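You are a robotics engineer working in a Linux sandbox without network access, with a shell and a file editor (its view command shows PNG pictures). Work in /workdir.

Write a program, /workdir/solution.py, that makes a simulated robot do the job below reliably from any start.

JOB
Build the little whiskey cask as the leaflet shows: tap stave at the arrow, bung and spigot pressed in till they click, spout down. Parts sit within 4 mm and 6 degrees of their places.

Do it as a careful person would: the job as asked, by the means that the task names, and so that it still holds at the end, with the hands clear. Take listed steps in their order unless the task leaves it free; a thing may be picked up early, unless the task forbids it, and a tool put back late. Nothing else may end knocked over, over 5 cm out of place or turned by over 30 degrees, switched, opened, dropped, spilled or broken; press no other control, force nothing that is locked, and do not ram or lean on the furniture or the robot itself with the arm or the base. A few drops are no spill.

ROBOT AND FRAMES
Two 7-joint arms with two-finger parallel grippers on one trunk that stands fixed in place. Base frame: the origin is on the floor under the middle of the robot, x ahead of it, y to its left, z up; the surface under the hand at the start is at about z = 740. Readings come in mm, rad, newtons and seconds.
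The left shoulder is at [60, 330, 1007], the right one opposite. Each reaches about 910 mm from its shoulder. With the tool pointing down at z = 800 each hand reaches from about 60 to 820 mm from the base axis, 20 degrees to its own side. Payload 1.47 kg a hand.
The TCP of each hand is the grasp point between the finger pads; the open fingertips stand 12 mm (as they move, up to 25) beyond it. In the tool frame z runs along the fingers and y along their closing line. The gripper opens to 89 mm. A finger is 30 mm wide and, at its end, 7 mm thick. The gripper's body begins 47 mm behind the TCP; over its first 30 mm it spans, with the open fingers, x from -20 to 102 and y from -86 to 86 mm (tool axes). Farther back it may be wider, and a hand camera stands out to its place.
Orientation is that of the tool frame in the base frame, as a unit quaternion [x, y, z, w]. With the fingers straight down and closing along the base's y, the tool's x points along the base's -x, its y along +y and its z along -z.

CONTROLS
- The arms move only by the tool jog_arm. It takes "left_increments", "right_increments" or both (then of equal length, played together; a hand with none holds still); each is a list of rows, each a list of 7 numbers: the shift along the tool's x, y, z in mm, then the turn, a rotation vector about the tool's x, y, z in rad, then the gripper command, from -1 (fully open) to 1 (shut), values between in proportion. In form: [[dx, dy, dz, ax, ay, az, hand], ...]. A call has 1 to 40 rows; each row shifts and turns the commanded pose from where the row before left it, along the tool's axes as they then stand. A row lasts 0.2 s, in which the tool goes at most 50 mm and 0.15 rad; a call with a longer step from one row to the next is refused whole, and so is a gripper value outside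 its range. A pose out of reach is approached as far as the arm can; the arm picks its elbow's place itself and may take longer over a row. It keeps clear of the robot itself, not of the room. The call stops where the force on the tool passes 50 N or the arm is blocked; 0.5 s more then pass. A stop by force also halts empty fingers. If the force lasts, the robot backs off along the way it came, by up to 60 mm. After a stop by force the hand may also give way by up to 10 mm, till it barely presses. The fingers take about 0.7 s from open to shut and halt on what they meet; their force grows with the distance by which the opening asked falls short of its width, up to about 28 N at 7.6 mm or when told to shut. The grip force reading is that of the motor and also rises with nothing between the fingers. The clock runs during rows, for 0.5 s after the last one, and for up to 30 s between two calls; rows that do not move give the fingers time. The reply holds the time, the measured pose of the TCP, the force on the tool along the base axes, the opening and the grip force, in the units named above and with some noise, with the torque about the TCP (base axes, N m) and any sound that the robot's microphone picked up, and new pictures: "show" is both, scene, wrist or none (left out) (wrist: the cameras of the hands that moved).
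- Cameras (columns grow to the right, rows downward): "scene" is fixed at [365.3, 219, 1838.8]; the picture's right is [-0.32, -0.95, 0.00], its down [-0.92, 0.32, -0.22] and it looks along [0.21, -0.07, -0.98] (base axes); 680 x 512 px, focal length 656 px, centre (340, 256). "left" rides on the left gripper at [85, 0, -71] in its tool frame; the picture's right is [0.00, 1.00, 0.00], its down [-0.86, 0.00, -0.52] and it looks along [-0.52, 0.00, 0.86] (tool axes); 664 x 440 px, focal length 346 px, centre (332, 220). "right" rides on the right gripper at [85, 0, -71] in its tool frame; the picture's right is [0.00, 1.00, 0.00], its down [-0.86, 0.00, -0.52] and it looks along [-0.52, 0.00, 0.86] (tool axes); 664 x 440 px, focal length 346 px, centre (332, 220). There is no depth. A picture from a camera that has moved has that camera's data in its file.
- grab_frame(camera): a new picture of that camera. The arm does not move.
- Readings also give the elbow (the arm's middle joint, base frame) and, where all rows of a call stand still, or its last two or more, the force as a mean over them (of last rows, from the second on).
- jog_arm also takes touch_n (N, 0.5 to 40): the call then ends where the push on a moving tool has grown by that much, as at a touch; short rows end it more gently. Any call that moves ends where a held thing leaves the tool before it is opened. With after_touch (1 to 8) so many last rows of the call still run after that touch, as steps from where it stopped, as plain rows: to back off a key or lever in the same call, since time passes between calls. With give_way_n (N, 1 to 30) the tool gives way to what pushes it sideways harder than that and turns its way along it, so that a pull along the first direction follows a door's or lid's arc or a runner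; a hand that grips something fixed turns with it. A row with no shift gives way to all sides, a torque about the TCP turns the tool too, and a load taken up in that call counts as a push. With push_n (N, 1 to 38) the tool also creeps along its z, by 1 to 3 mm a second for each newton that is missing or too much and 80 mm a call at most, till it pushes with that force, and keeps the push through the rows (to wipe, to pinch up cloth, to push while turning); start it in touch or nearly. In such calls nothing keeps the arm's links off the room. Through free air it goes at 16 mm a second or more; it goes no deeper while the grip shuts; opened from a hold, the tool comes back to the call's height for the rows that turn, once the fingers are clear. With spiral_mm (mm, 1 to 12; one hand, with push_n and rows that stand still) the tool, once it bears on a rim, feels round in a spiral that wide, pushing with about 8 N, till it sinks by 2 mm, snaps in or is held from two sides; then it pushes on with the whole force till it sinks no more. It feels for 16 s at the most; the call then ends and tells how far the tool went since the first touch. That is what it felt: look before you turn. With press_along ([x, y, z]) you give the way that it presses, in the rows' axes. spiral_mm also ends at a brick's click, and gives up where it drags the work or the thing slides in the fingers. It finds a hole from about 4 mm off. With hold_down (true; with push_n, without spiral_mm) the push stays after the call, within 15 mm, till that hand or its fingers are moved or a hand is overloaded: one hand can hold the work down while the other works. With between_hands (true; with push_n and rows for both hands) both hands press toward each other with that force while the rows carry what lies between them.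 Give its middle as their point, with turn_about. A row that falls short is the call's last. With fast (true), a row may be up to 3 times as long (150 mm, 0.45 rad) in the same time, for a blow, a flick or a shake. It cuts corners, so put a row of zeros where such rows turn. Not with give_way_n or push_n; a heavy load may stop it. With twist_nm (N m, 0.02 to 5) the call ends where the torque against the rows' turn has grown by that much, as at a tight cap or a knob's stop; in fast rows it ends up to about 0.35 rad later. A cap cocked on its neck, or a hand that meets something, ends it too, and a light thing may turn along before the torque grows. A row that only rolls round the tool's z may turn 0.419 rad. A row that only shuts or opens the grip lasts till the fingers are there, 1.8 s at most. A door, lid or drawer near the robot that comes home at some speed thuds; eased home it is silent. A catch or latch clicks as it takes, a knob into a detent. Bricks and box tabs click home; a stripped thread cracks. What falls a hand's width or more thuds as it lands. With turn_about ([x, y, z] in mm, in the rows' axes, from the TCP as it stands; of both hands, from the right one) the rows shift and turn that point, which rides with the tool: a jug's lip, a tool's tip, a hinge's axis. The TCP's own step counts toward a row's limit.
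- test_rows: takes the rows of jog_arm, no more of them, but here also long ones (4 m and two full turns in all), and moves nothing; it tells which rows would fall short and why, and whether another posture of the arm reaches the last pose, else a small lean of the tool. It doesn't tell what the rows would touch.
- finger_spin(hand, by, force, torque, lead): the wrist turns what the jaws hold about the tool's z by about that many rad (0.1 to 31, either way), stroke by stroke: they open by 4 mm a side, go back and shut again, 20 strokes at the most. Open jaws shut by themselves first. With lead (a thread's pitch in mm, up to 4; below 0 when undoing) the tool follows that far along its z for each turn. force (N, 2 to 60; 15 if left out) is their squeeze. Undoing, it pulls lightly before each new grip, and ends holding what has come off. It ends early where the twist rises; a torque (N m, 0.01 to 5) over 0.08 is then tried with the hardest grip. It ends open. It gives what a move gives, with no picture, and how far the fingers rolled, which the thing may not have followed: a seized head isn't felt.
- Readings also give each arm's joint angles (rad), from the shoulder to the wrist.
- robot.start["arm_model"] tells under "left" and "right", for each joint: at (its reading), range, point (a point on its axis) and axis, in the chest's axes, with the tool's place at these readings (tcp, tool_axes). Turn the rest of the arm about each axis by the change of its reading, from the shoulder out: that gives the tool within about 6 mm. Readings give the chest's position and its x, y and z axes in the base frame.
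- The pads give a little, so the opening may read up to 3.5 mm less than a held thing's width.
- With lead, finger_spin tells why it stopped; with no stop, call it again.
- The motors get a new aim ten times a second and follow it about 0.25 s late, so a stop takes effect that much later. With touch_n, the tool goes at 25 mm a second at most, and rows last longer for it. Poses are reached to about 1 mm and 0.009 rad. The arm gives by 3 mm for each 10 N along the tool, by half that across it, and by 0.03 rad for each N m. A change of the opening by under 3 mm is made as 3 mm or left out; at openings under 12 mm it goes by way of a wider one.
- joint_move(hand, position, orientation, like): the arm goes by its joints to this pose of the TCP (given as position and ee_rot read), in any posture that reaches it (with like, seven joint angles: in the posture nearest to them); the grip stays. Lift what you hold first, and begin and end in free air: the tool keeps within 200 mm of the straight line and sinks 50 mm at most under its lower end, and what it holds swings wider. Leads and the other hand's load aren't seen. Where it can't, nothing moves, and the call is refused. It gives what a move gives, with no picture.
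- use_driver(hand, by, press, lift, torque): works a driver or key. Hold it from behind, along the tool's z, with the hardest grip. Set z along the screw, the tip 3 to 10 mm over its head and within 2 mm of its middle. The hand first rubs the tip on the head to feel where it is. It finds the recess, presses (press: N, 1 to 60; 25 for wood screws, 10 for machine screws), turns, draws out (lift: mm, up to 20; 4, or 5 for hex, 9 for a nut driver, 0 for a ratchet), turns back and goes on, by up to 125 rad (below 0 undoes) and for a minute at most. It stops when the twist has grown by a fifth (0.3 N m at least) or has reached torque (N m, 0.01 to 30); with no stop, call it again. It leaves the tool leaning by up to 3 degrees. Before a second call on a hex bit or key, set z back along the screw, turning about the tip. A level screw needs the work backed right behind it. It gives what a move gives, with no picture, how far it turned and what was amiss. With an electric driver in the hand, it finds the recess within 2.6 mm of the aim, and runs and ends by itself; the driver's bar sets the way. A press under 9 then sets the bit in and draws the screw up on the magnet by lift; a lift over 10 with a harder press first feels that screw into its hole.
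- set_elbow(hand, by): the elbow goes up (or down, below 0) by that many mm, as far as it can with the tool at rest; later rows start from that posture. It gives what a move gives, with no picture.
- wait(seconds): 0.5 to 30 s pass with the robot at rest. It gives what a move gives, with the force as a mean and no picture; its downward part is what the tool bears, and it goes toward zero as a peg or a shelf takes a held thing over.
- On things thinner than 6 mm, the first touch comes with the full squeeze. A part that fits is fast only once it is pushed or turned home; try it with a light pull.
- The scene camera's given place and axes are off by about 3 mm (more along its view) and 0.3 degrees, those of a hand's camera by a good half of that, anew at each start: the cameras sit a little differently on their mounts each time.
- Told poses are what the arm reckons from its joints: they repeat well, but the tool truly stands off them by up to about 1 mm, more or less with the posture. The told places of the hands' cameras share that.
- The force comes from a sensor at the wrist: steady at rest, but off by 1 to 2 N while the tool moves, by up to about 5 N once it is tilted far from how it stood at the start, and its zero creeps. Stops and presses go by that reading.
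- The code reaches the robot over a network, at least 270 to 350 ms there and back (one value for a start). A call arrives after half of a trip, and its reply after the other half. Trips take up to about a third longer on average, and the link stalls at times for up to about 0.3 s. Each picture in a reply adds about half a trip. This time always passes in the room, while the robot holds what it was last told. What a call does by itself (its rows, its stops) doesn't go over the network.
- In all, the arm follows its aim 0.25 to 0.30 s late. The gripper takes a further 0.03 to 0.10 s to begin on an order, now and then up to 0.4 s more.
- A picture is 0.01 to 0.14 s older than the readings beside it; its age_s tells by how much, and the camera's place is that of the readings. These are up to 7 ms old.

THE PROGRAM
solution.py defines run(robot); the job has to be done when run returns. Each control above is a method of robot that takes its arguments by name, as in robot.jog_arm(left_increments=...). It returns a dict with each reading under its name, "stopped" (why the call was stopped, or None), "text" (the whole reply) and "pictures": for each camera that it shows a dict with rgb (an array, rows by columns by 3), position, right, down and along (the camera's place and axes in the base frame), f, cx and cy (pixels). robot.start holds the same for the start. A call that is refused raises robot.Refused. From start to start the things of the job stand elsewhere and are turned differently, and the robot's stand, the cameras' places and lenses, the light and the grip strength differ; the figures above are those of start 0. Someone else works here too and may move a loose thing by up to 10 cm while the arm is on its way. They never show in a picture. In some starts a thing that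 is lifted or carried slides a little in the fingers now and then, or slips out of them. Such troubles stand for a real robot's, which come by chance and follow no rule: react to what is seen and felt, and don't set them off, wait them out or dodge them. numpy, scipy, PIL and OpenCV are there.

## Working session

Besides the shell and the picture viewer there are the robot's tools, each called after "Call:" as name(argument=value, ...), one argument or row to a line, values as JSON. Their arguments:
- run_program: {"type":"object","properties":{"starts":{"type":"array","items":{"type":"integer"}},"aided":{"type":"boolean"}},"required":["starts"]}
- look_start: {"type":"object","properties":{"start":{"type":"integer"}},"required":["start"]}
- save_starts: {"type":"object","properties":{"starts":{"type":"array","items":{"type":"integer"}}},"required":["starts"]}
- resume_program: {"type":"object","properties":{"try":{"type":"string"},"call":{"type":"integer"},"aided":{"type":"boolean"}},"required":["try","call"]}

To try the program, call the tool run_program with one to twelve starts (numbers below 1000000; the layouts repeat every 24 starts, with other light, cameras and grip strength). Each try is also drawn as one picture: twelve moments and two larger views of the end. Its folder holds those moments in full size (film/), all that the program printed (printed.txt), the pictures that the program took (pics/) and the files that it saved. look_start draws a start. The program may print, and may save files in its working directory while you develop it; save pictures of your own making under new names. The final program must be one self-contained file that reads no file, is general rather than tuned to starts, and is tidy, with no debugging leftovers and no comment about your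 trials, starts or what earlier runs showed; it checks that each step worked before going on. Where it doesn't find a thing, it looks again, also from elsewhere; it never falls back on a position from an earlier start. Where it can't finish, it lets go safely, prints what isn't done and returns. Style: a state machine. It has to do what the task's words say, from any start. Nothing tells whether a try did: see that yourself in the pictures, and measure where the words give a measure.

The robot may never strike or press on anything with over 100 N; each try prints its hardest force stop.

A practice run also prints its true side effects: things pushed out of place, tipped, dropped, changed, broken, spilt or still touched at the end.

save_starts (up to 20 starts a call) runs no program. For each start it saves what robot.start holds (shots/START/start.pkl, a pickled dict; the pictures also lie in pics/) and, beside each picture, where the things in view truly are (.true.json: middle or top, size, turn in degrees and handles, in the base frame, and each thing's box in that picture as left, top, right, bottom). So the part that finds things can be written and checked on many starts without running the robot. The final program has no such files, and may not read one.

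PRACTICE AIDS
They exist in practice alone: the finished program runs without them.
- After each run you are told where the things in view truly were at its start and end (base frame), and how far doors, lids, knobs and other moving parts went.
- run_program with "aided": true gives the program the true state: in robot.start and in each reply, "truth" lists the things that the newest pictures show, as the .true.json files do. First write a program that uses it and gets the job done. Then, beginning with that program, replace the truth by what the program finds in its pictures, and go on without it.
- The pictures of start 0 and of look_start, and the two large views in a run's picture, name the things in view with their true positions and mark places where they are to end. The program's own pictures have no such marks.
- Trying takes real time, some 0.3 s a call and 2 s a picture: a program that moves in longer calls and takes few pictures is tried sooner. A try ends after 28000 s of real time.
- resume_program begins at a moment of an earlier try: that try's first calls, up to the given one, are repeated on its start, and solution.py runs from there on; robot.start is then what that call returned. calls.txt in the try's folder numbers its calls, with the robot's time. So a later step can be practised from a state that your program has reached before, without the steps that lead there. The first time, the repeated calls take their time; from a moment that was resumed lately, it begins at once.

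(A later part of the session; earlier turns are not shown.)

```bash
cd /workdir; cat src/70_bench.py
```

```text
# ---------------------------------------------------------------- what is known of the bench

# Camera places and the points that they look at, to see all of the bench from two sides at least.
SURVEY = {"right": [((400, -250), (440, -210)), ((580, -280), (600, -230)), ((720, -200), (770, -180)),
                    ((620, -40), (660, -60)), ((430, -50), (460, -80))],
          "left": [((390, 170), (440, 190)), ((570, 130), (590, 170)), ((740, 180), (770, 200)),
                   ((770, 450), (800, 430)), ((570, 490), (590, 430)), ((390, 460), (450, 410))]}
BENCH_LOW, BENCH_HIGH = np.array([240, -460, TABLE]), np.array([1020, 680, TABLE])
KIT_LOW = np.array([240, -250, TABLE])  # short of the neighbouring kit
PARTS = {"head": 1, "iron hoop": 1, "copper hoop": 1, "brass hoop": 1, "spigot": 1, "bung": 1, "oak stave": 8}

# The leaflet's steps, and each part's place in the stand's frame.
STEPS = ["tap stave"] + ["oak stave"] * 7 + ["iron hoop", "copper hoop", "brass hoop", "head", "bung", "spigot"]
IRON_STEP, HEAD_STEP, BUNG_STEP, SPIGOT_STEP = 8, 11, 12, 13
PLACES = [turn(2, (k - 2) * np.pi / 4) @ pose((0, APOTHEM + 9.1, GROOVE_FLOOR + 62.5)) for k in range(8)]
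PLACES += [pose((GROOVE_FLOOR + height) * Z) for height in (69.3, 89.8, 111, 117, 145.3)]
PLACES += [pose((62.6, 0, 67.2), HALF_TURN)]
STAVE_TOPS, HEAD_TOP = GROOVE_FLOOR + 125, 28.3
CASK = Shape(*(apply(place, stave_rings()) for place in PLACES[:8]))
NEARBY = (1, 1, 1, 0.015, 0.015, 0.015)
GLARE = 0.55  # the share of a known thing's colour that glare may wash out


def sheet(rings, spacing=12.0):
    return surface_points(Shape(rings, spacing=1e3).quads, spacing)


class Bench:
    """The things on the bench, and the looking that keeps that knowledge fresh."""

    def __init__(self, robot):
        reading = dict(robot.start)
        self.left, self.right = Arm(robot, "left", reading), Arm(robot, "right", reading)
        self.left.other, self.right.other = self.right, self.left
        self.fixed = {}  # stand, rack, holder and leaflet by name
        self.loose = []
        self.built = {}  # the parts of the cask by their steps
        # Until the bench has been seen, all the room that things could take up is out of bounds.
        self.bounds = np.concatenate([
            sheet([block((200, 1100), (-650, 750), [TABLE])[0], block((200, 1100), (-650, 750), [885])[0]]),
            sheet([block((780, 1100), (-650, 750), [TABLE])[0], block((930, 1100), (-650, 750), [1010])[0]])])
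        self.side = 0.0  # how far to the right the job's things reach
        self.strays = np.zeros((0, 3))  # oak that no stave accounts for
        self.balks = []  # the middles of things at which taking hold went wrong
        self.troubles = 0  # since the last part went in

    @property
    def things(self):
        return [*self.fixed.values(), *self.loose, *self.built.values()]

    @property
    def stand(self):
        return self.fixed["stand"].pose

    @property
    def suspects(self):
        """While the tap stave isn't known, the staves that may be it."""
        known = any(thing.kind.name == "tap stave" for thing in self.things)
        return [] if known else [stave for stave in self.all_of("stave") if not stave.plain]

    @property
    def clarity(self):
        """How well a stave that is there matches the pictures, with these cameras and in this light."""
        return np.median([0.65] + [thing.score for thing in self.things if thing.kind.family == "stave"])

    def place(self, step):
        return self.stand @ PLACES[step]

    def misplaced(self, step, thing):
        """How far a part is from a step's place, in mm and rad."""
        place = self.place(step)
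        if thing.kind.round:
            place = pose(place[:3, 3], frame(place[:3, 2], thing.pose[:3, 0]))
        return np.array(apart(thing.pose, place))

    def all_of(self, name):
        return [thing for thing in self.loose if name in (thing.kind.name, thing.kind.family)]

    def room(self, arm, without=(), extra=(), alone=False, bounded=True):
        """What the arm has to keep clear of: things, bounds, the trunk and, unless alone, the other arm."""
        points, things = [self.bounds, self.strays] if bounded else [np.zeros((0, 3))], [*self.things, *extra]
        centres, radii = grid([-20], [0], np.arange(700, 1150, 80)), np.full(6, 150)
        if not alone:
            other = arm.other
            points.append(apply(other.tool, surface_points(box_quads(other.boxes()), 7)))
            things += [other.load] if other.held else []
            more = other.chain.balls(other.q)
            centres, radii = np.r_[centres, more[0]], np.r_[radii, more[1] + 10]
        return Room([thing for thing in things if thing not in without], np.concatenate(points), (centres, radii))

    def screens(self, *shown):
        """The surfaces that may hide those things: all others, and what the hands hold."""
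        loads = [arm.load for arm in (self.left, self.right) if arm.held]
        return quads_of([thing for thing in self.things if thing not in shown] + loads)

    # ------------------------------------------------------------ getting about

    def berth(self, arm):
        """A posture out of the way, high over the arm's own side; None if the arm is there, or there is none."""
        if abs(arm.tool[1, 3]) > 380 and arm.tool[2, 3] > 980:
            return None
        return arm.posture(self.room(arm),
                           pose((420, 430 * np.sign(arm.chain.shoulder[1]), 1030), frame(0.3 * X - Z, X)), near=0)[0]

    def reach(self, arm, q):
        """To a posture, with the other arm going aside first if need be; gives whether there was a clear way."""
        if arm.travel(self.room(arm), q):
            return True
        berth = None if arm.other.busy else self.berth(arm.other)
        return berth is not None and arm.other.travel(self.room(arm.other), berth) and arm.travel(self.room(arm), q)

    def bring(self, arm, q):
        if not self.reach(arm, q):
            raise Trouble(f"no clear way for the {arm.side} arm")

    def park(self, arm):
        berth = self.berth(arm)
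        if berth is not None:
            self.bring(arm, berth)

    def go(self, arm, q, onward=()):
        """To a posture; the other arm makes way for that and for the onward tool poses, if it can."""
        postures = [q]
        for t in [step for a, b in zip([arm.chain.tool(q), *onward], onward) for step in line(a, b)]:
            postures += [posture for posture in [arm.chain.follow(postures[-1], t)] if posture is not None]
        if not arm.other.busy and arm.crowded(postures + list(np.linspace(arm.q, q, 6)[1:])):
            self.park(arm.other)
        self.bring(arm, q)

    def look(self, arm, target, eyes, without=()):
        """A view of the target from the handiest of the eyes, or None where there is none."""
        q = arm.viewpoint(self.room(arm), self.room(arm, without, alone=True, bounded=False),
                          np.asarray(target, float), eyes)
        if q is None or not self.reach(arm, q):
            return None
        if not arm.held and arm.width < WIDE - 4:
            arm.grip(WIDE)
        return arm.snap()

    def side_view(self, arm, thing, away_from=(), zoom=1.0):
        """A close view of a thing from a side that differs from those of the given eyes."""
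        eyes = []
        for angle, (rise, distance) in itertools.product(np.arange(8) * np.pi / 4,
                                                         ((1.15, 215), (0.85, 230), (1.05, 290))):
            way = np.cos(rise) * heading(angle) + np.sin(rise) * Z
            likeness = max((way @ unit(eye - thing.middle) for eye in away_from), default=0)
            eyes.append((thing.middle + way * distance / zoom, 8 * max(0, likeness - 0.7) + (distance - 215) / 100))
        return self.look(arm, thing.middle, eyes, [thing])

    def close_views(self, arm, thing, views=()):
        """The views, and two more of the thing from other sides."""
        views = list(views)
        for _ in range(2):
            views += [v for v in [self.side_view(arm, thing, [v.eye for v in views])] if v]
        return views

    # ------------------------------------------------------------ surveying

    def sweep(self, arm, shift):
        self.park(arm.other)
        views = []
        for place, aim in SURVEY[arm.side]:
            eye = np.r_[np.add(place, shift), 1110]
            inward = unit((arm.chain.shoulder - eye) * (1, 1, 0))
            views.append(self.look(arm, np.r_[aim, TABLE],
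                                   [(eye + inward * by, by / 30) for by in (0, 25, 50, 90)], self.things))
        return [v for v in views if v]

    def fill_gaps(self, views):
        """Further views, of the parts of the bench that fewer than two of the views show."""
        points = grid(np.arange(BENCH_LOW[0], 860, 25), np.arange(self.side, BENCH_HIGH[1], 25), [TABLE + 8])
        points = points[self.room(self.left, alone=True).tree.query(points)[0] > 22]
        spacing, screens = norm(points[:, None] - points), self.screens()
        lack, fresh, more = np.full(len(points), 2.0), views, []
        for _ in range(10):
            for v in fresh:
                lack = np.maximum(0, lack - sample(v.open, v.project(points)) * ~v.hidden(points, screens))
            wants = (spacing < 130) @ lack * (lack > 0.5)
            if wants.max() < 4:
                break
            k = wants.argmax()
            arm = self.left if points[k, 1] > 0 else self.right
            eyes = [v.eye for v in views + more if v.inside(v.project(points[k]))]
            self.park(arm.other)
            fresh = [v for v in [self.side_view(arm, Thing(KINDS["bung"], pose(points[k])), eyes, 0.62)] if v]
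            more += fresh
            lack[spacing[k] < 40] *= 0.4
        return more

    def search(self, name, views, most=1, least=0.5, height=135):
        """Only the hoops and the head are looked for as far right as the neighbouring kit."""
        low = BENCH_LOW if KINDS[name].family in ("hoop", "head") else KIT_LOW
        return find(KINDS[name], views, low, BENCH_HIGH + height * Z, self.things, most, least)

    def forget_moved(self, views):
        """Drops from its lists what the views no longer show in its place."""
        if "stand" in self.fixed:
            stand = self.fixed["stand"]
            seen = refined(stand.kind, stand.pose, views, self.screens(stand))
            if seen.score < 0.3:
                seen = self.find_stand(views) or seen
            if seen.score > 0.2 and np.dot(apart(seen.pose, stand.pose), (1, 60)) > 2.5:
                self.move_stand(seen.pose)
        self.fixed = {name: thing for name, thing in self.fixed.items()
                      if name == "stand" or self.recheck(thing, views)}
        self.loose = [thing for thing in self.loose if self.recheck(thing, views, 0.5)]
        for step in sorted(self.built, reverse=True):
            if step < BUNG_STEP and not self.recheck(self.built[step], views, 0.3):
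                del self.built[step]
            elif step >= IRON_STEP:
                break  # what went in before is held fast by this part

    def find_stand(self, views):
        """The stand, turned so that its x axis points to the arrow's yellow label; or None."""
        label = grid((72, 78, 84), (-13, 13), [11])
        for stand in find(KINDS["stand"], views, BENCH_LOW, BENCH_HIGH + 45 * Z, (), 2, 0.22):
            screens = quads_of(self.loose)
            shares = [colour_share(LABEL, apply(stand.pose @ quarter, label), views, screens) for quarter in QUARTERS]
            if np.argmax(shares) == 0 and shares[0] > 0.2:
                return stand
        return None

    def find_fixed(self, views):
        stand = None if "stand" in self.fixed else self.find_stand(views)
        self.fixed.update({"stand": stand} if stand else {})
        for name, height in (("rack", 10), ("holder", 8), ("leaflet", 135)):
            if name not in self.fixed:
                self.fixed.update({name: thing for thing in self.search(name, views, least=0.22, height=height)})

    def find_loose(self, views):
        """Looks for the parts that are neither built in nor known; gives the names of those still missing."""
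        missing, tall = [], 135 + 55 * bool(self.built)
        for name, count in PARTS.items():
            kind = KINDS[name]
            count -= sum(thing.kind is kind or thing.kind.family == kind.family == "stave" for thing in self.things)
            if count > 0:
                least = 0.77 * self.clarity if kind.family == "stave" else 0.38
                found = self.search(name, views, count, least, tall if self.built or kind.family == "stave" else 60)
                self.loose += found
                missing += [name] * (count - len(found))
        self.tell_tap_stave(views)
        self.strays = np.zeros((0, 3))
        if "oak stave" in missing:
            self.strays = Hull(KINDS["oak stave"], views, KIT_LOW, BENCH_HIGH + tall * Z, self.things).solid_points()
        return missing

    def find_built(self, views, missing):
        """Counts as built in what stands in its place; a stave, hard to find among others, is sought right there."""
        for step in [step for step in range(len(STEPS)) if step not in self.built]:
            name, place = STEPS[step], self.place(step)
            near = [thing for thing in self.all_of(name) if norm((thing.pose - place)[:3, 3]) < 25]
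            found = list(near)
            if step < IRON_STEP and (near or step == self.due and name in missing):
                seated = refined(KINDS[name], place, views, self.screens(*near), NEARBY)
                found += [seated] if seated.score > max([0.42] + [thing.score - 0.08 for thing in near]) else []
            for thing in found:
                if (self.misplaced(step, thing) < (10 if step >= BUNG_STEP else 4, 0.1)).all():
                    self.built[step], self.loose = thing, [other for other in self.loose if other not in near]
                    self.strays = self.strays[norm(self.strays - thing.middle) > 70]

    def search_cask(self, names, views):
        """Looks closely all round the cask for parts that lie on, in or against it."""
        middle, views = self.stand[:3, 3] + 70 * Z, list(views)
        for arm, angles in ((self.right, (-2.7, -1.6, -0.7)), (self.left, (2.7, 1.6, 0.7))):
            self.park(arm.other)
            for angle in angles:
                eyes = [(middle + 270 * (np.cos(rise) * heading(angle + by) + np.sin(rise) * Z), rise + abs(by))
                        for rise in (0.75, 1.0, 1.2) for by in (0, 0.4 * np.sign(angle))]
                views += [v for v in [self.look(arm, middle, eyes, self.things)] if v]
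        for name in names:
            self.loose += find(KINDS[name], views, middle - (135, 135, 70), middle + (135, 135, 135),
                               self.things, 1, 0.7 * self.clarity, True)

    def search_strays(self, views):
        """Looks closely at the biggest lump of oak that no stave accounts for; less proof of a stave is asked there."""
        kind, some = KINDS["oak stave"], self.strays[::10]
        middle = some[cKDTree(some).query_ball_point(some, 40, return_length=True).argmax()]
        views = views + self.close_views(self.left, Thing(kind, pose(middle)))
        if "oak stave" in self.find_loose(views):
            self.loose += find(kind, views, np.maximum(middle - 110, KIT_LOW), middle + 110,
                               self.things, 1, 0.62 * self.clarity)
            self.find_loose(views)

    def tell_tap_stave(self, views):
        """The tap stave is the one with round edges and brass where the boss would be."""
        signs = []
        for stave in self.suspects:
            screens = self.screens(stave)
            facing = [v for v in views if unit(apply(inv(stave.pose @ BOSS), v.eye))[2] > 0.2]
            t = fit(STAVE, stave.pose, facing, NEARBY, screens=screens)[0]
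            _, edges, shown = fit(BARE_BOSS, t, facing, PINNED, (1,), screens)
            brass = colour_share(BOSS_BRASS, apply(t @ BOSS, ring(8.8, 0.5, 10)), facing, screens)
            sign = edges * shown / (shown + 3) + 0.5 * brass
            stave.plain = shown > 40 and sign < 0.45
            signs.append((sign, stave))
        sign, likeliest = max(signs, key=lambda pair: pair[0], default=(0, None))
        if sign > 0.68:
            likeliest.kind = KINDS["tap stave"]
            for stave in self.all_of("oak stave"):
                stave.plain = True

    def search_tap_stave(self):
        """Looks from the front at the staves that may be the tap stave, till one is."""
        ways = np.concatenate([ring(np.cos(rise), np.sin(rise), 12) for rise in (0.6, 0.9, 1.2)])
        for stave in self.suspects:
            middle, front = (stave.pose @ BOSS)[:3, [3, 2]].T
            eyes = [(middle + 230 * way, 4 - 4 * way @ front)
                    for way in ways if way @ front > 0.3 and stave in self.suspects]
            self.tell_tap_stave([v for v in [self.look(self.left, middle, eyes, [stave])] if v])

    def set_bounds(self):
        """The wall behind the leaflet, the leaflet's props, and the neighbouring kit to the right of the parts."""
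        leaflet = self.fixed["leaflet"].pose
        foot, wall = leaflet[0, 3] - 100, leaflet[0, 3] + 105
        side = self.side = min(self.side, *(thing.dots[:, 1].min() - 32 for thing in self.things))
        self.bounds = np.concatenate([
            apply(leaflet, sheet([block((-94, 96), (-210, 210), [0])[0], block((55, 60), (-210, 210), [260])[0]], 7)),
            grid([wall], np.arange(-650, 750, 12), np.arange(TABLE, 1350, 12)),
            sheet(block((500, wall), (side - 350, side), (TABLE, 862))),
            sheet([block((foot, wall), (side - 450, side - 60), [TABLE])[0],
                   block((foot + 150, wall), (side - 450, side - 60), [1005])[0]])])

    def set_up_camera(self, arm, views):
        """Calibrates the hand's camera on the stand, seen with the hand turned three ways; gives the stand's pose."""
        self.park(arm.other)
        stand, room = self.fixed["stand"], self.room(arm)
        out = (stand.pose[:3, 3] - arm.chain.shoulder) * (1, 1, 0)
        middle = stand.pose[:3, 3] - unit(out) * max(0, norm(out) - 650)
        views = list(views)
        for angle in (-1.6, 0, 1.6):
            for height in (150, 190, 230):
                q, _ = arm.posture(room, pose(middle + height * Z, frame(-Z, heading(bearing(out) + angle))))
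                if q is not None and room.whole(arm.chain, q, WIDE, None) > 15:
                    self.bring(arm, q)
                    views.append(arm.snap())
                    break
        t, arm.mount, _ = calibrate(STAND, stand.pose, views, arm.mount, self.screens(stand), tool=inv(arm.camera))
        return t

    # ------------------------------------------------------------ keeping track

    def refit(self, thing, views, least=None):
        """Moves a thing to where the views show it, if they bear it out nearby; the last view has to agree."""
        screens, least = self.screens(thing), least or min(0.45, 0.66 * self.clarity)
        new = (settled if thing in self.loose else refined)(thing.kind, thing.pose, views, screens, tint=GLARE)
        if thing.kind.family == "stave" and apart(new.pose, thing.pose)[1] > 2:
            # The other way round, it has to fit as well as it did before, or else much better than it does as it was.
            kept = refined(thing.kind, thing.pose, views, screens, tint=GLARE)
            new = kept if kept.score > new.score - np.clip(thing.score - new.score, 0, 0.12) else new
        shown = views[-1].shown_edges(thing.kind.shape, new.pose, screens)
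        agreed = views[-1].agreement(thing.kind.shape, new.pose, shown) + 5 > 0.7 * least * shown[1].sum()
        if new.score > least and agreed:
            thing.pose, thing.score = new.pose, new.score
        return new.score > least and agreed

    def recheck(self, thing, views, least=0.22):
        """Whether the views leave a thing where it was; its pose follows what they show of a small shift."""
        screens, core = self.screens(thing), thing.core
        shown = sum(sample(v.open, v.project(core[~v.hidden(core, screens)])).sum() for v in views) / len(core)
        if shown < 0.9:
            return True
        new = refined(thing.kind, thing.pose, views, screens,
                      np.minimum(NEARBY, thing.kind.slack).tolist(), tint=GLARE / 2)
        if thing not in self.built.values():
            sure, kin = max(0.45, 0.8 * thing.score), [other for other in self.things if other.kind is thing.kind]
            for by in np.r_[[np.zeros(3)], ring(8, 0, 6)] if new.score < sure - 0.05 else ():
                moved = refined(thing.kind, shifted(thing.pose, by), views, screens, tint=GLARE / 2)
                alone = not any(overlap(moved, other) for other in kin if other is not thing)
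                new = moved if alone and moved.score > max(sure, new.score + 0.03) else new
            thing.pose = new.pose if new.score > sure else thing.pose
        return new.score > least

    def move_stand(self, t):
        motion = t @ inv(self.stand)
        for thing in (self.fixed["stand"], *self.built.values()):
            thing.pose = motion @ thing.pose

    def watch(self, arm, sure=False):
        """Has the arm's camera watch the stand from its own side, and follows the stand if that has shifted."""
        stand, sign, posted = self.fixed["stand"], np.sign(arm.chain.shoulder[1]), arm.post is not None
        eyes = [(stand.pose[:3, 3] + heading(sign * angle) * out + 0.58 * out * Z, abs(angle - 1.95) + (out - 345) / 60)
                for angle in (1.95, 1.7, 2.2, 1.45) for out in (345, 420)]
        view = arm.snap() if posted else self.look(arm, stand.pose[:3, 3] + (-45, -20 * sign, 120), eyes, self.things)
        if view is None:
            raise Trouble(f"the {arm.side} camera has no place to watch from")
        screens = self.screens(stand)
        seen = refined(stand.kind, stand.pose, [view], screens)
        if seen.score < 0.2:
            raise Trouble("the stand isn't where it was")
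        if np.dot(apart(seen.pose, stand.pose), (1, 60)) > (1.5 if posted else 4) and not sure:
            # One slanting view can't tell a shift for certain.
            views = self.close_views(arm, stand, [view])
            seen = max((refined(stand.kind, t, views, screens) for t in (stand.pose, seen.pose)),
                       key=lambda thing: thing.score)
            if np.dot(apart(seen.pose, stand.pose), (1, 60)) > (1.5 if posted or len(views) > 1 else 7):
                self.move_stand(seen.pose)
            return self.watch(arm, True)
        if not posted:
            arm.post = calibrate(STAND, stand.pose, [view], arm.mount, screens, PINNED)[1]

    def check_load(self, arm, views):
        """Measures how the held thing sits between the fingers."""
        arm.check_hold()
        kind, tool = arm.held.kind, arm.tool
        screens, pads = quads_of(self.things), pose(Z * (fingertip(arm.width) - 12))
        best = refined(kind, arm.load.pose, views, screens, IN_HAND, tool[:3, :3], GLARE)
        # Less proof of a slip is asked once something has gone wrong.
        proof = 0 if self.troubles % 2 else min(0.57, best.score + 0.16)
        for angle, slide in itertools.product((0, 0.1, -0.1, 0.22, -0.22, 0.4, -0.4), (0, 5, 11, 18)):
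            if best.score < 0.62 and (angle or slide) and slide < kind.size / 5:
                t = shifted(tool @ pads @ turn(1, angle) @ inv(pads) @ arm.held.pose, -slide * Z)
                thing = refined(kind, t, views, screens, IN_HAND, tool[:3, :3], GLARE)
                best = thing if thing.score > max(best.score + 0.03, proof) else best
        if best.score < 0.28:
            raise Trouble(f"the {kind.name} can't be made out in the hand")
        arm.held = Thing(kind, inv(tool) @ best.pose, best.score)
```

```bash
cd /workdir; cat src/00_head.py src/75_plan.py
```

```text
"""Builds the little whiskey cask: staves, hoops, head, bung and spigot, in the leaflet's order.

The hands' cameras survey the bench, and models of the things are fitted to the pictures. Then, part by part:

    choose -> approach -> take -> set_stave, set_hoop, set_head, set_bung or set_spigot -> (push_home) -> choose

A part that can't go in as it lies is first slid nearer (slide) or stood up (set_down). Every state checks its work;
a Trouble leads by way of recover to another try or a new survey. The job ends with inspect, or with give_up.

Lengths are in mm, angles in rad, poses are 4 x 4 matrices in the robot's base frame.
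"""
import functools
import heapq
import itertools

import cv2
import numpy as np
from scipy import ndimage
from scipy.linalg import block_diag
from scipy.spatial import cKDTree
from scipy.spatial.transform import Rotation

TABLE = 740.0
X, Y, Z = np.eye(3)
SAME = np.eye(4)


# ---------------------------------------------------------------- geometry

def unit(v):
    v = np.asarray(v, float)
    return v / (np.linalg.norm(v, axis=-1, keepdims=True) + 1e-12)


def norm(v):
    return np.linalg.norm(v, axis=-1)


def rad(degrees):
    return np.radians(degrees)


def about(axis, angle):
    """Rotation matrices about the x (0), y (1) or z (2) axis."""
    angle = np.asarray(angle, float)
    m = np.zeros(angle.shape + (3, 3))
    i, j = (axis + 1) % 3, (axis + 2) % 3
    m[..., axis, axis] = 1
    m[..., i, i] = m[..., j, j] = np.cos(angle)
    m[..., j, i] = np.sin(angle)
    m[..., i, j] = -np.sin(angle)
    return m


def pose(p=(0, 0, 0), r=None):
    t = np.eye(4)
    t[:3, 3] = p
    if r is not None:
        t[:3, :3] = r
    return t


def turn(axis, angle):
    return pose(r=about(axis, angle))


def frame(z, x):
    """The rotation with this z axis, and its x axis as near to x as can be."""
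    z = unit(z)
    x = unit(x - z * np.sum(x * z, axis=-1, keepdims=True))
    return np.stack([x, np.cross(z, x), z], axis=-1)


def inv(t):
    return pose(-t[:3, :3].T @ t[:3, 3], t[:3, :3].T)


def apply(t, points):
    return np.asarray(points, float) @ t[:3, :3].T + t[:3, 3]


def shifted(t, by):
    return pose(t[:3, 3] + by, t[:3, :3])


def nudged(t, step):
    """The pose shifted by step[:3] and turned about its own origin by step[3:], in base axes."""
    return pose(t[:3, 3] + step[:3], Rotation.from_rotvec(step[3:]).as_matrix() @ t[:3, :3])


def offset(a, b):
    """The step that nudges pose a into pose b."""
    return np.r_[b[:3, 3] - a[:3, 3], Rotation.from_matrix(b[:3, :3] @ a[:3, :3].T).as_rotvec()]


def apart(a, b):
    """Distance and angle between two poses."""
    step = offset(a, b)
    return norm(step[:3]), norm(step[3:])


def heading(angle):
    return np.stack([np.cos(angle), np.sin(angle), np.zeros_like(angle)], axis=-1)


def bearing(v):
    return np.arctan2(v[..., 1], v[..., 0])


def grid(*axes):
    return np.stack(np.meshgrid(*axes, indexing="ij"), axis=-1).reshape(-1, len(axes)).astype(float)

# ---------------------------------------------------------------- deciding what to take, how, and where to put it

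# How a thing may be set down to be taken anew: its turn about x, and what speaks against that.
# Stood aslant on its rim, a head lies down with its knob up, and a bung on its side.
STANCES = {"stave": [(0, 0), (np.pi / 2, 4), (-np.pi / 2, 4)],
           "hoop": [(0, 3)],
           "head": [(0, 3), (1.3, 7), (-1.3, 7)],
           "bung": [(np.pi / 2, 2), (-np.pi / 2, 2), (2.0, 4), (-2.0, 4)],
           "spigot": [(np.pi / 2, 7), (-np.pi / 2, 7)]}
ANYHOW = 60.0  # the cost of a hold from which a thing can only be lowered as it hangs
SPINS = [turn(2, k * np.pi / 6) for k in range(12)]
# Where the spigot can be set with its spout in a hole: in the holder's ring, or at either end of a socket of the rack.
SEATS = {"holder": [pose((0, -28, 29.6)) @ spin @ pose(19.4 * X) for spin in SPINS],
         "rack": [pose((x, y, 29)) @ spin @ pose(30.7 * X) for x, y in SOCKETS for spin in SPINS[3::6]]}
TIPPED = pose((8.4, 0, -13)) @ turn(1, 0.96)  # from such a seat in a socket, its shank sinks in


class Planner(Bench):
    """Plans on what is known of the bench, and moves nothing."""

    @property
    def due(self):
        """The leaflet's first step that is still to do, or None."""
        return next((step for step in range(len(STEPS)) if step not in self.built), None)

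    @property
    def wanted(self):
        """The loose things that would do for that step, or may do."""
        return self.all_of(STEPS[self.due]) or self.suspects

    def usual_arm(self, kind):
        return self.right if kind.family in ("hoop", "head") else self.left

    def ways_in(self, step, tool):
        """The ways into a step's place with the tool so on the part: a cost, and the part's poses from free air on."""
        place, family = self.place(step), KINDS[STEPS[step]].family
        if family == "stave":
            # Leaning in on the way down, about its foot, it takes less of the arm's reach.
            low, foot = place @ pose((0, 7, 22)), pose(-62.5 * Z)
            return [(2 * lean, [low @ pose((0, 55 * lean, 128)) @ foot @ turn(0, lean) @ inv(foot), low, place])
                    for lean in (0, 0.14, 0.28)]
        if family == "spigot":
            return [(0, [place @ pose(start) for start in ((-45, 0, 25), (-24, 0, 0), (0, 0, 0))])]
        # The fingertips have to stay above the staves, or the head's knob.
        tips = apply(tool, grid((-15.6, 15.6), (-9, 9), [fingertip(10)]))[:, 2].min()
        floor = STAVE_TOPS - PLACES[step][2, 3] if family == "hoop" else 0
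        end = shifted(place, max(0, floor + 1.5 - tips) * Z)
        return [(0, [shifted(end @ spin, 35 * Z), end @ spin]) for spin in SPINS]

    def free_spots(self, arm, thing):
        """Places on the bench near the arm that will need the thing, with their cost and the room round them."""
        points = thinned(np.concatenate([self.strays] + [other.dots for other in self.things if other is not thing]), 7)
        usual = self.usual_arm(thing.kind)
        home = np.array([410, np.sign(usual.chain.shoulder[1]) * (270 if arm is usual else 90)])
        places = grid(np.arange(FRONTMOST, 620, 20), np.arange(-380, LEFTMOST, 20))
        gaps = np.minimum(cKDTree(points[:, :2]).query(places)[0], norm(places - self.stand[:2, 3]) - 90)
        tall = points[points[:, 2] > TABLE + 55, :2]
        wide = np.minimum(gaps, cKDTree(tall).query(places)[0] - 45) if len(tall) else gaps
        costs = norm(places - home) / 200 + 25 / np.clip(wide, 1, 90) + 1e3 * (wide < 36)
        spots = []
        for k in np.argsort(costs):
            if costs[k] < 3 and len(spots) < 6 and all(norm(places[k] - place) > 55 for place, _, _ in spots):
                spots.append((places[k], costs[k], gaps[k]))
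        return spots

    def at_rest(self, kind, t):
        """How a thing comes to lie that is let go at a pose."""
        racked = "rack" in self.fixed and np.abs(apply(inv(self.fixed["rack"].pose), t[:3, 3])[:2]).max() < 110
        return Thing(kind, t @ TIPPED if kind.family == "spigot" and racked else t)

    def seats(self, spigot):
        """Some free seats from which the spigot can be taken to its place."""
        arm, seats = self.usual_arm(spigot.kind), []
        every = [base.pose @ seat for name, base in self.fixed.items() for seat in SEATS.get(name, [])]
        for seat in sorted(every, key=lambda t: -min(arm.chain.slack(t @ turn(0, np.pi)), 120)
                           - norm((t - self.stand)[:2, 3]) / 3):
            free = all(norm(other.dots - seat[:3, 3]).min() > 45 for other in self.loose if other is not spigot)
            if free and len(seats) < 5 and sum(apart(seat, other)[1] < 0.7 for other in seats) < 2:
                room = self.room(arm, [spigot], alone=True)
                seats += [seat] * bool(self.grasp_for(arm, self.at_rest(spigot.kind, seat), room, True, [], 7))
        return seats

    def ways_down(self, arm, thing):
        """The same for setting a thing down where it can be taken anew."""
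        family = thing.kind.family
        ways = [(2, [shifted(seat, 45 * Z), seat]) for seat in self.seats(thing)] if family == "spigot" else []
        for (place, cost, gap), (angle, extra) in itertools.product(self.free_spots(arm, thing), STANCES[family]):
            corners = apply(turn(0, angle), thing.kind.shape.corners)
            if gap > norm(corners[:, :2]).max() + 10 and not (angle and thing.laid):
                goals = [pose(np.r_[place, TABLE - corners[:, 2].min()]) @ spin @ turn(0, angle) for spin in SPINS]
                ways += [(cost + extra, [shifted(goal, 45 * Z), goal]) for goal in goals]
        return ways

    def best_way(self, arm, room, tool, width, ways):
        """The cheapest of the ways that the arm can go with the tool so on its load: cost, first posture and poses."""
        best = np.inf, None, None
        for extra, poses in sorted(ways, key=lambda way: way[0]):
            tools = [t @ tool for t in poses] + [backed(poses[-1] @ tool, 50)]
            if extra + 0.3 < best[0] and tools[-1][2, 2] < -0.2 and arm.chain.slack(np.array(tools)).min() > 2:
                gap = min(room.body(t, width + 12, 14) for t in tools)
                if gap > 2 and room.fingers(tools[-2], width + 12, width, 1) > -1.5:
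                    q, cost = arm.posture(room, tools[0], tools[1:], near=0.05)
                    best = min(best, (cost + extra + 4 / gap - 0.33, q, poses), key=lambda option: option[0])
        return best

    def at_hand(self, thing):
        """Whether setting the thing down anew could bring nothing."""
        arm = self.usual_arm(thing.kind)
        upright = thing.tilt < 0.06 and abs(thing.skin[:, 2].min() - TABLE) < 3
        within_reach = norm((thing.middle - arm.chain.shoulder)[:2]) < 520
        return upright and within_reach and norm((thing.middle - self.stand[:3, 3])[:2]) > 140

    def grasp_for(self, arm, thing, room, due, down, ceiling):
        """The best grasp to put a thing in its place, if it is due, or else to set it down by one of those ways."""
        step, kind = self.due, thing.kind
        one_neighbour = kind.family == "stave" and (step - 1) % 8 in self.built and (step + 1) % 8 not in self.built
        aside = -2.0 if one_neighbour else 0.0

        def finish(grasp):
            tool, cost = squared(kind, grasp.pose), np.inf
            if grasp.final and due:
                cost = self.best_way(arm, room, tool, grasp.width, self.ways_in(step, tool))[0]
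            grasp.final = cost < np.inf
            if not grasp.final and down:
                cost = min(self.best_way(arm, room, tool, grasp.width, down)[0], ANYHOW)
            return cost

        balked = 6.0 * sum(norm(thing.middle - middle) < 10 for middle in self.balks)
        grasps = [grasp for grasp in grasps_of(kind, aside) if down or grasp.final and due]
        best = best_grasp(arm, thing, grasps, room, finish, ceiling - balked)
        if best is not None:
            best.cost += balked
        return best

    def plan_any_grasp(self, arm, thing, due, ceiling=np.inf):
        return self.plan_grasp(arm, thing, due, ceiling)

    def plan_grasp(self, arm, thing, due, ceiling=FAIR):
        down = [] if self.at_hand(thing) else self.ways_down(arm, thing)
        return self.grasp_for(arm, thing, self.room(arm, [thing], alone=True), due, down, ceiling)

    def plan_poke(self, arm, targets):
        """How best to push the shut fingertips on one of the targets (cost, point, direction).

        Gives the posture 30 mm short of it, the tool's pose at it, and the direction; or None.
        """
        room, options = self.room(arm, alone=not arm.other.busy), []
        for (extra, point, way), lean, spin, roll in itertools.product(targets, rad([0, 14, 28, 42, 56, 72, 86]),
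                                                                       SPINS, SPINS[::3]):
            r = frame(way, Z + 0.01 * X) @ (spin @ turn(1, lean) @ roll)[:3, :3]
            tool = pose(point, r) @ pose(-np.sign((way @ r).round(2)) * (14.6, 6, fingertip(0)))
            start = shifted(tool, -30 * way)
            if (lean or spin is SPINS[0] or spin is SPINS[1]) and r[2, 2] < -0.3 and arm.chain.slack(start) > 0:
                gap = min(room.body(t, 0) for t in (tool, start))
                if gap > 6 and room.fingers(shifted(tool, -7 * way), 0) > 3:
                    q, cost = arm.posture(room, start, [shifted(tool, 15 * way)], near=0.05)
                    if q is not None:
                        options.append((cost + extra + 3 * lean + 20 / gap + arm.shuns(tool), q, tool, way))
        for _, q, tool, way in sorted(options, key=lambda option: option[0])[:12]:
            if not arm.other.busy or arm.route(room, q) is not None:
                return q, tool, way
        return None

    def plan_hold(self, arm):
        """A poke that holds the cask down by its bung or head, or else stands behind it as a stop."""
        targets = [(0, apply(self.built[BUNG_STEP].pose, 15 * Z), -Z)]
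        targets += [(1.5, point, -Z) for point in apply(self.place(HEAD_STEP), ring(40, 14, 8))]
        return self.plan_poke(arm, targets + [(5, apply(self.place(IRON_STEP), (-60.5, 0, 6)), self.stand[:3, 0])])

    def plan_any_slide(self, arm, thing, due, rival=None):
        return self.plan_slide(arm, thing, due, rival, -np.inf)

    def plan_slide(self, arm, thing, due, rival=None, gain=25.0):
        """The best slide toward where the thing can be taken, unless another thing has one already."""
        def grasp_after(moved):
            kept, thing.pose = thing.pose, moved.pose
            grasp = self.plan_grasp(arm, thing, due)
            thing.pose = kept
            return grasp

        lying = abs(thing.pose[2, 2]) < 0.4 if thing.kind.family == "stave" else thing.tilt < 0.3
        if not (lying or thing.kind.size < 100) or rival is not None:
            return None
        return best_slide(arm, thing, grasps_of(thing.kind), self.room(arm, [thing], alone=True), grasp_after, gain)

    def hemmed_in(self):
        """The loose things that could no longer be taken once the cask stands."""
        cask = [Thing(KINDS[STEPS[step]], self.place(step)) for step in range(8)]
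        return [thing for thing in self.loose if thing.kind.name != "tap stave" and thing.kind.family != "spigot"
                and norm((thing.middle - self.stand[:3, 3])[:2]) < 230
                and not any(best_grasp(arm, thing, grasps_of(thing.kind),
                                       self.room(arm, [thing], cask, alone=True), lambda grasp: 0, 9)
                            for arm in (self.usual_arm(thing.kind), self.usual_arm(thing.kind).other))]

    def intruders(self):
        """The loose things that lie in the stand's ring, or lean over it."""
        def intrudes(points):
            return (norm(points[:, :2]) < np.where(points[:, 2] > 43, 75, 55)).any()

        return [thing for thing in self.loose if intrudes(apply(inv(self.stand), thing.dots))]

    def candidates(self):
        """Rounds of (planner, thing, whether it is due) to try in turn, till one of a round has a plan."""
        wanted, staves = self.wanted, self.all_of("stave")
        leaning = [stave for stave in staves if not propped_by(stave, self.fixed.values())
                   and propped_by(stave, [t for t in self.things if t is not stave])]
        leaners = {stave: [other for other in leaning if other is not stave and norm(other.middle - stave.middle) < 130
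                           and not propped_by(other, [t for t in self.things if t not in (stave, other)])]
                   for stave in staves}
        free = [thing for thing in wanted if not leaners.get(thing)]
        upon = [other for thing in wanted for other in leaners.get(thing, []) if other not in wanted]
        near = [other for other in self.loose
                if other not in wanted and any(norm(other.middle - t.middle) < 150 for t in wanted)]
        rounds = [(self.plan_grasp, self.hemmed_in() if not self.built else []),
                  (self.plan_any_grasp, self.intruders()),
                  (self.plan_grasp, free), (self.plan_grasp, upon),
                  (self.plan_grasp, [thing for thing in wanted if thing not in free]),
                  (self.plan_slide, wanted), (self.plan_grasp, near), (self.plan_any_grasp, wanted),
                  (self.plan_slide, near), (self.plan_any_grasp, near), (self.plan_any_slide, wanted)]
        return [[(planner, thing, thing.kind.name == STEPS[self.due]) for thing in things]
                for planner, things in rounds]

    def next_move(self):
        """The arm, the thing, its planner and the plan for what comes next; or None."""
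        for options in self.candidates():
            for usual in (True, False):
                best = None
                for planner, thing, due in sorted(options, key=lambda option: option[1].tilt):
                    arm = self.usual_arm(thing.kind) if usual else self.usual_arm(thing.kind).other
                    plan = functools.partial(planner, arm, thing, due)
                    action = plan(best[3].cost) if best else plan()
                    best = (arm, thing, plan, action) if action else best
                if best:
                    return best
        return None
```

```bash
cd /workdir; ls runs | tail -20 | tr '\n' ' '; echo; cat runs/033_start509/printed.txt | cut -c1-200 | tail -30; grep -n "" runs/033_start509/calls.txt | tail -3 | cut -c1-200; cat tmp/lg.sh
```

```text
032_start498 032_start499 033_start500 033_start501 033_start502 033_start503 033_start504 033_start505 033_start506 033_start507 033_start508 033_start509 034_start504 034_start506 034_start508 034_start509 034_start510 034_start511 034_start512 034_start513 
set_hoop: the copper hoop slipped out of the right hand
take: the brass hoop slipped out of the right hand
push_home: the spigot doesn't click
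push_home: the spigot doesn't click
choose: no spigot can be taken
choose: no spigot can be taken
survey: joint_move was refused: it found no way there; nothing moved
choose: no spigot can be taken
choose: no spigot can be taken
choose: no spigot can be taken
choose: no spigot can be taken
choose: no spigot can be taken
choose: no spigot can be taken
choose: no spigot can be taken
Not done: spigot
1442:1442 2644.2 s grab_frame
1443:1443 2647.1 s jog_arm
1444:1444 2647.5 s grab_frame
# lg.sh RUN FROM TO [all]
f=/workdir/runs/$1/log.txt
awk -v a=$2 -v b=$3 -v all=$4 '{n=substr($1,2,length($1)-2)+0} n>=a && n<=b && (all!="" || $0 !~ /^\[[0-9]*\]    [lr] j/ || $0 ~ /STOP [^t]/) && $0 !~ /STATE (approach|take|choose)/' $f | sed 's/  */ /g; s/\[ /[/g; s/ \]/]/g' | cut -c1-${W:-170}
```

```bash
cd /workdir; grep -n "STATE" runs/034_start509/log.txt | tail -8 | cut -c1-120; a=$(grep "STATE set_spigot" runs/034_start509/log.txt | head -1 | sed 's/^\[\([0-9]*\)\].*/\1/'); echo $a; W=190 bash tmp/lg.sh 034_start509 $a 9999 all | tail -75
```

```text
958:[799] STATE take built 13 real 1554
969:[807] STATE set_down built 13 real 1563
988:[829] STATE choose built 13 real 1594
989:[829] STATE approach built 13 real 1597
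993:[833] STATE take built 13 real 1610
1003:[840] STATE set_spigot built 13 real 1619
1023:[859] STATE push_home built 14 real 1663
1081:[908] STATE inspect built 14 real 1862
840
[855] l jog_ 1 [622.8 -27.7 829.5] w 15.9 F [0.1 0.7 -0.7] t 1460.0
[856] l jog_ 11 T [622. -6.7 829.7] w 15.9 F [0.1 -0.1 -2.4] t 1463.1
[856] feel left 0.2
[857] r jog_ 1 [517.8 -137. 952.] w 0.0 F [1.7 -2.2 -0.2] t 1464.8
[857] hold right False
[858] l jog_ 1 [622. -6.7 829.9] w 25.2 F [0.1 0.6 -0.1] t 1469.5
[859] l jog_ 5 [621. -13.1 879.8] w 25.2 F [0. 0.3 -0.3] t 1471.6
[859] STATE push_home built 14 real 1663
[860] l jog_ 1 [620.9 -13.1 879.7] w 0.0 F [0.1 0.6 -0.4] t 1472.9
[860] poke left [615. -32. 822.] along [0.39 0.57 -0.72] way [-0.04 1. -0.]
[861] r join 0 [419.6 -430. 1029.9] w 0.0 F [0.5 -0.5 -0.4] t 1475.9
[862] l join 0 [509.7 -53.6 1117.] w 0.0 F [0.2 0.4 -0.4] t 1478.2
[863] l join 0 [615.7 -62.3 821.8] w 0.0 F [0.2 0.8 -0.4] t 1480.5
[864] l jog_ 3 [614.9 -41.2 821.8] w 0.0 F [0.1 0.9 -0.7] t 1482.1
[865] l jog_ 13 T [614. -32.6 822.3] w 0.0 F [-0.1 0.2 0.] t 1484.9 STOP touch
[865] feel left 9.5
[866] r jog_ 1 [420. -429.9 1030.3] w 0.0 F [0.7 -0.6 0.] t 1486.0
[866] hold right False
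[867] l jog_ 3 [616.5 -62.2 821.4] w 0.0 F [0.2 0.9 -0.4] t 1489.6
[868] r jog_ 1 [420. -429.9 1030.3] w 0.0 F [0.4 -0.6 -0.1] t 1490.7
[868] poke right [623. -38. 813.] along [-0.04 0.88 -0.47] way [-0.04 1. -0.]
[869] l join 0 [566.8 -26.8 971.3] w 0.0 F [0.1 0.6 -1.] t 1492.8
[870] l join 0 [419.8 429.9 1030.] w 0.0 F [0. 0.7 -0.2] t 1495.4
[871] r jog_ 12 [624.2 -67.5 812.9] w 0.0 F [2.3 -2.8 -0.1] t 1498.9
[872] r jog_ 3 [623.4 -46.8 813.1] w 0.0 F [2.6 -3.2 0.1] t 1500.5
[873] r jog_ 13 T [623. -37.4 814.1] w 0.0 F [2.2 -3.9 0.4] t 1503.3 STOP touch
[873] feel left 8.8
[874] l jog_ 1 [419.8 429.8 1029.9] w 0.0 F [0.2 0.7 -0.2] t 1504.4
[874] poke left [619. 76. 949.] along [0. 0. -1.] way [-0. -0. -1.]
[875] l jog_ 11 [619.3 77.5 979.1] w 0.0 F [0. 0.7 -0.3] t 1513.3
[876] l jog_ 3 [618.7 76.2 958.] w 0.0 F [0. 0.5 -0.5] t 1515.6
[877] l jog_ 1 [618.7 76.3 957.9] w 0.0 F [-0.1 0.7 -0.2] t 1516.7
[878] l jog_ 1 [618.7 76.3 957.9] w 0.0 F [0.1 0.8 -0.5] t 1517.8
[879] l jog_ 13 T [620. 76.8 949.5] w 0.0 F [-0.1 1.1 0.3] t 1520.3 STOP touch
[879] feel left 9.8
[880] l jog_ 4 [620.7 76.3 949.3] w 0.0 F [-2.7 2.7 12.6] t 1522.0
[881] l jog_ 4 [621.1 75.8 949.2] w 0.0 F [-4.6 3.2 21.3] t 1523.7
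[882] l jog_ 4 [622.1 75.4 949.2] w 0.0 F [-6.6 4.5 31.2] t 1525.4
[882] hold left True
[883] r jog_ 1 [623. -37.5 814.2] w 0.0 F [2.2 -5.8 0.1] t 1526.6
[884] r jog_ 1 [623.2 -37.2 814.2] w 0.0 F [2.2 -8. 0.1] t 1527.7
[885] r jog_ 1 [623.3 -37. 814.1] w 0.0 F [2.4 -9.2 0.3] t 1528.8
[886] r jog_ 1 [623.6 -36.6 813.9] w 0.0 F [1.9 -11.6 1.1] t 1529.9
[887] r jog_ 1 [623.5 -36.5 814.1] w 0.0 F [2.4 -12.6 -0.1] t 1531.0
[888] r jog_ 1 [623.6 -36.2 814.1] w 0.0 F [2. -14.8 0.4] t 1532.1
[889] r jog_ 1 [623.9 -36. 814.2] w 0.0 F [0.5 -17.6 1.1] t 1533.3
[890] r jog_ 1 [623.7 -35.8 814.2] w 0.0 F [1.6 -18.7 1.1] t 1534.4
[891] r jog_ 1 [623.6 -35.7 814.2] w 0.0 F [1.6 -21. 1.4] t 1535.5
[892] r jog_ 1 [623.6 -35.5 814.4] w 0.0 F [1.7 -23. 0.7] t 1536.6
[893] r jog_ 1 [623.4 -35.4 814.4] w 0.0 F [2. -24.2 0.6] t 1537.8
[894] r jog_ 1 [623.3 -35.3 814.5] w 0.0 F [2.2 -26.1 0.1] t 1538.9
[895] r jog_ 1 [623.3 -35. 814.4] w 0.0 F [1.8 -28.3 0.1] t 1540.0
[896] r jog_ 1 [623.5 -34.7 814.2] w 0.0 F [1.9 -29.6 0.5] t 1541.1
[897] r jog_ 1 [623.4 -34.6 814.1] w 0.0 F [1.3 -31.8 1.2] t 1542.2
[898] r jog_ 1 [623.2 -33.9 815.2] w 0.0 F [2.1 -32.2 1.] t 1543.2 heard=snap
[899] r jog_ 1 [622.3 -34.2 815.1] w 0.0 F [8.7 -20.5 -2.8] t 1544.4
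[900] r jog_ 1 [622.2 -34.5 814.9] w 0.0 F [6.3 -16.3 -1.9] t 1545.5
[901] r jog_ 1 [622.2 -35.2 815.] w 0.0 F [6.6 -11.9 -2.9] t 1546.6
[902] r jog_ 1 [622.2 -35.5 814.9] w 0.0 F [4.9 -9.9 -1.6] t 1547.7
[903] r jog_ 1 [622.3 -35.7 814.8] w 0.0 F [3.7 -9. -0.1] t 1548.9
[904] r jog_ 1 [622.1 -36. 814.7] w 0.0 F [5.2 -6.7 -0.7] t 1550.0
[905] r jog_ 1 [622.1 -36.1 814.7] w 0.0 F [4.3 -6.5 -0.5] t 1551.1
[906] r jog_ 4 [622.9 -64.9 813.8] w 0.0 F [2.3 -2.8 0.2] t 1553.0
[907] l jog_ 3 [617.3 78.5 954.1] w 0.0 F [0.3 0.7 -0.2] t 1554.5
[908] l jog_ 3 [618.9 77.1 978.4] w 0.0 F [0.1 0.6 -0.4] t 1556.0
[908] STATE inspect built 14 real 1862
[909] l jog_ 11 [419.7 429.2 1029.2] w 0.0 F [0.1 0.7 -0.2] t 1559.9
[910] r jog_ 5 [606.1 -169.7 935.2] w 0.0 F [2.6 -2.4 0.1] t 1561.9
[911] r jog_ 1 [606.1 -169.8 935.] w 88.8 F [2.3 -2.5 -0.1] t 1563.7
[914] r join 0 [419.8 -430.3 1030.] w 88.8 F [0.7 -0.4 0.] t 1567.6
[915] l join 0 [499.9 287.1 947.7] w 0.0 F [-0.1 0.9 -0.3] t 1570.9
[916] l jog_ 1 [499.9 287.1 947.7] w 88.8 F [-0.1 1. -0.4] t 1572.6
[919] l join 0 [419.8 430.6 1030.3] w 88.8 F [-0.3 0.5 -0.2] t 1576.3
[919] PRINT The cask is built.
[919] END done built 14 real 1875
```

```bash
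cd /workdir; ls runs/033_start509 | head; ls runs/033_start509/pics | wc -l; sed -n 1,5p runs/033_start509/calls.txt; awk '{print $1,$2,$4}' runs/033_start509/calls.txt | sed -n 800,1150p | awk '{printf "%s:%s:%s ", $1,int($2),substr($3,1,2)}' | fold -w 200 | head -30
```

```text
calls.txt
film
film.png
pics
printed.txt
solution.py
858
1 1.6 s joint_move
2 1.9 s grab_frame
3 4.1 s joint_move
4 4.5 s grab_frame
5 6.4 s jog_arm
800:1430:jo 801:1430:gr 802:1433:jo 803:1435:jo 804:1435:gr 805:1436:gr 806:1438:jo 807:1440:jo 808:1441:jo 809:1441:gr 810:1442:gr 811:1444:jo 812:1445:jo 813:1446:jo 814:1449:jo 815:1450:jo 816:1452
:jo 817:1452:gr 818:1453:gr 819:1456:jo 820:1458:jo 821:1458:gr 822:1461:jo 823:1462:gr 824:1464:jo 825:1465:jo 826:1466:jo 827:1467:jo 828:1468:jo 829:1471:jo 830:1472:jo 831:1474:jo 832:1476:jo 833:
1480:jo 834:1482:jo 835:1485:jo 836:1486:jo 837:1487:gr 838:1487:gr 839:1488:gr 840:1489:jo 841:1490:gr 842:1490:gr 843:1492:jo 844:1493:jo 845:1494:jo 846:1496:jo 847:1497:jo 848:1499:jo 849:1499:gr 
850:1500:gr 851:1502:jo 852:1503:jo 853:1504:gr 854:1506:jo 855:1507:gr 856:1509:jo 857:1510:jo 858:1511:jo 859:1512:jo 860:1514:jo 861:1516:jo 862:1517:jo 863:1520:jo 864:1521:jo 865:1521:gr 866:1525
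:jo 867:1527:jo 868:1529:jo 869:1530:jo 870:1532:jo 871:1532:gr 872:1533:gr 873:1535:jo 874:1535:gr 875:1536:gr 876:1537:jo 877:1538:jo 878:1540:jo 879:1557:jo 880:1559:jo 881:1561:jo 882:1562:jo 883:
1563:gr 884:1563:gr 885:1565:jo 886:1567:jo 887:1571:jo 888:1573:jo 889:1575:jo 890:1577:jo 891:1578:jo 892:1579:jo 893:1581:jo 894:1582:jo 895:1583:jo 896:1584:jo 897:1585:jo 898:1586:jo 899:1587:jo 
900:1588:jo 901:1589:jo 902:1591:jo 903:1592:jo 904:1593:jo 905:1594:jo 906:1599:jo 907:1600:jo 908:1602:jo 909:1603:gr 910:1606:jo 911:1606:gr 912:1611:jo 913:1612:gr 914:1616:jo 915:1617:jo 916:1619
:jo 917:1621:jo 918:1623:jo 919:1625:jo 920:1626:jo 921:1626:gr 922:1632:jo 923:1632:gr 924:1633:gr 925:1635:jo 926:1636:jo 927:1637:jo 928:1637:gr 929:1638:gr 930:1639:jo 931:1641:jo 932:1642:jo 933:
1644:jo 934:1645:jo 935:1647:jo 936:1647:gr 937:1648:gr 938:1651:jo 939:1652:jo 940:1653:gr 941:1655:jo 942:1655:gr 943:1661:jo 944:1661:gr 945:1665:jo 946:1665:gr 947:1669:jo 948:1670:jo 949:1672:jo 
950:1673:jo 951:1676:jo 952:1677:jo 953:1679:jo 954:1681:jo 955:1681:gr 956:1684:jo 957:1686:jo 958:1690:jo 959:1692:jo 960:1695:jo 961:1695:gr 962:1696:gr 963:1696:gr 964:1698:jo 965:1699:gr 966:1699
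:gr 967:1701:jo 968:1703:jo 969:1704:jo 970:1707:jo 971:1709:jo 972:1713:jo 973:1715:jo 974:1716:jo 975:1719:jo 976:1722:jo 977:1724:jo 978:1726:jo 979:1727:jo 980:1728:jo 981:1731:jo 982:1732:jo 983:
1735:jo 984:1736:jo 985:1738:jo 986:1741:jo 987:1745:jo 988:1747:jo 989:1748:jo 990:1749:jo 991:1752:jo 992:1753:jo 993:1762:jo 994:1763:jo 995:1766:jo 996:1767:jo 997:1769:jo 998:1771:jo 999:1772:jo 
1000:1773:jo 1001:1774:jo 1002:1775:jo 1003:1776:jo 1004:1778:jo 1005:1779:jo 1006:1780:jo 1007:1781:jo 1008:1782:jo 1009:1783:jo 1010:1784:jo 1011:1785:jo 1012:1786:jo 1013:1787:jo 1014:1789:jo 1015:
1790:jo 1016:1791:jo 1017:1792:jo 1018:1793:jo 1019:1795:jo 1020:1796:jo 1021:1798:jo 1022:1799:jo 1023:1801:jo 1024:1804:jo 1025:1808:jo 1026:1809:jo 1027:1810:gr 1028:1813:jo 1029:1813:gr 1030:1815:
jo 1031:1816:gr 1032:1818:jo 1033:1818:gr 1034:1821:jo 1035:1822:gr 1036:1825:jo 1037:1827:jo 1038:1829:jo 1039:1830:gr 1040:1832:jo 1041:1832:gr 1042:1834:jo 1043:1835:gr 1044:1837:jo 1045:1838:gr 10
46:1840:jo 1047:1840:gr 1048:1843:jo 1049:1843:gr 1050:1847:jo 1051:1849:jo 1052:1849:gr 1053:1851:jo 1054:1853:jo 1055:1853:gr 1056:1855:jo 1057:1857:jo 1058:1860:jo 1059:1862:jo 1060:1863:jo 1061:18
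64:jo 1062:1867:jo 1063:1869:jo 1064:1872:jo 1065:1873:jo 1066:1875:jo 1067:1878:jo 1068:1882:jo 1069:1883:jo 1070:1886:jo 1071:1887:jo 1072:1896:jo 1073:1898:jo 1074:1901:jo 1075:1902:jo 1076:1904:jo
 1077:1906:jo 1078:1907:jo 1079:1908:jo 1080:1909:jo 1081:1910:jo 1082:1911:jo 1083:1912:jo 1084:1914:jo 1085:1915:jo 1086:1916:jo 1087:1917:jo 1088:1918:jo 1089:1919:jo 1090:1920:jo 1091:1921:jo 1092
:1922:jo 1093:1923:jo 1094:1925:jo 1095:1926:jo 1096:1927:jo 1097:1928:jo 1098:1929:jo 1099:1931:jo 1100:1932:jo 1101:1934:jo 1102:1936:jo 1103:1937:jo 1104:1941:jo 1105:1944:jo 1106:1946:jo 1107:1947
:gr 1108:1949:jo 1109:1949:gr 1110:1951:jo 1111:1952:gr 1112:1954:jo 1113:1954:gr 1114:1957:jo 1115:1957:gr 1116:1960:jo 1117:1963:jo 1118:1965:jo 1119:1965:gr 1120:1967:jo 1121:1968:gr 1122:1971:jo 1
123:1971:gr 1124:1974:jo 1125:1975:gr 1126:1978:jo 1127:1978:gr 1128:1981:jo 1129:1981:gr 1130:1985:jo 1131:1986:jo 1132:1986:gr 1133:1989:jo 1134:1992:jo 1135:1995:jo 1136:1995:gr 1137:1997:jo 1138:2
001:jo 1139:2003:jo 1140:2005:jo 1141:2007:jo 1142:2008:jo 1143:2011:jo 1144:2013:jo 1145:2016:jo 1146:2017:jo 1147:2020:jo 1148:2023:jo 1149:2026:jo 1150:2028:jo 
```

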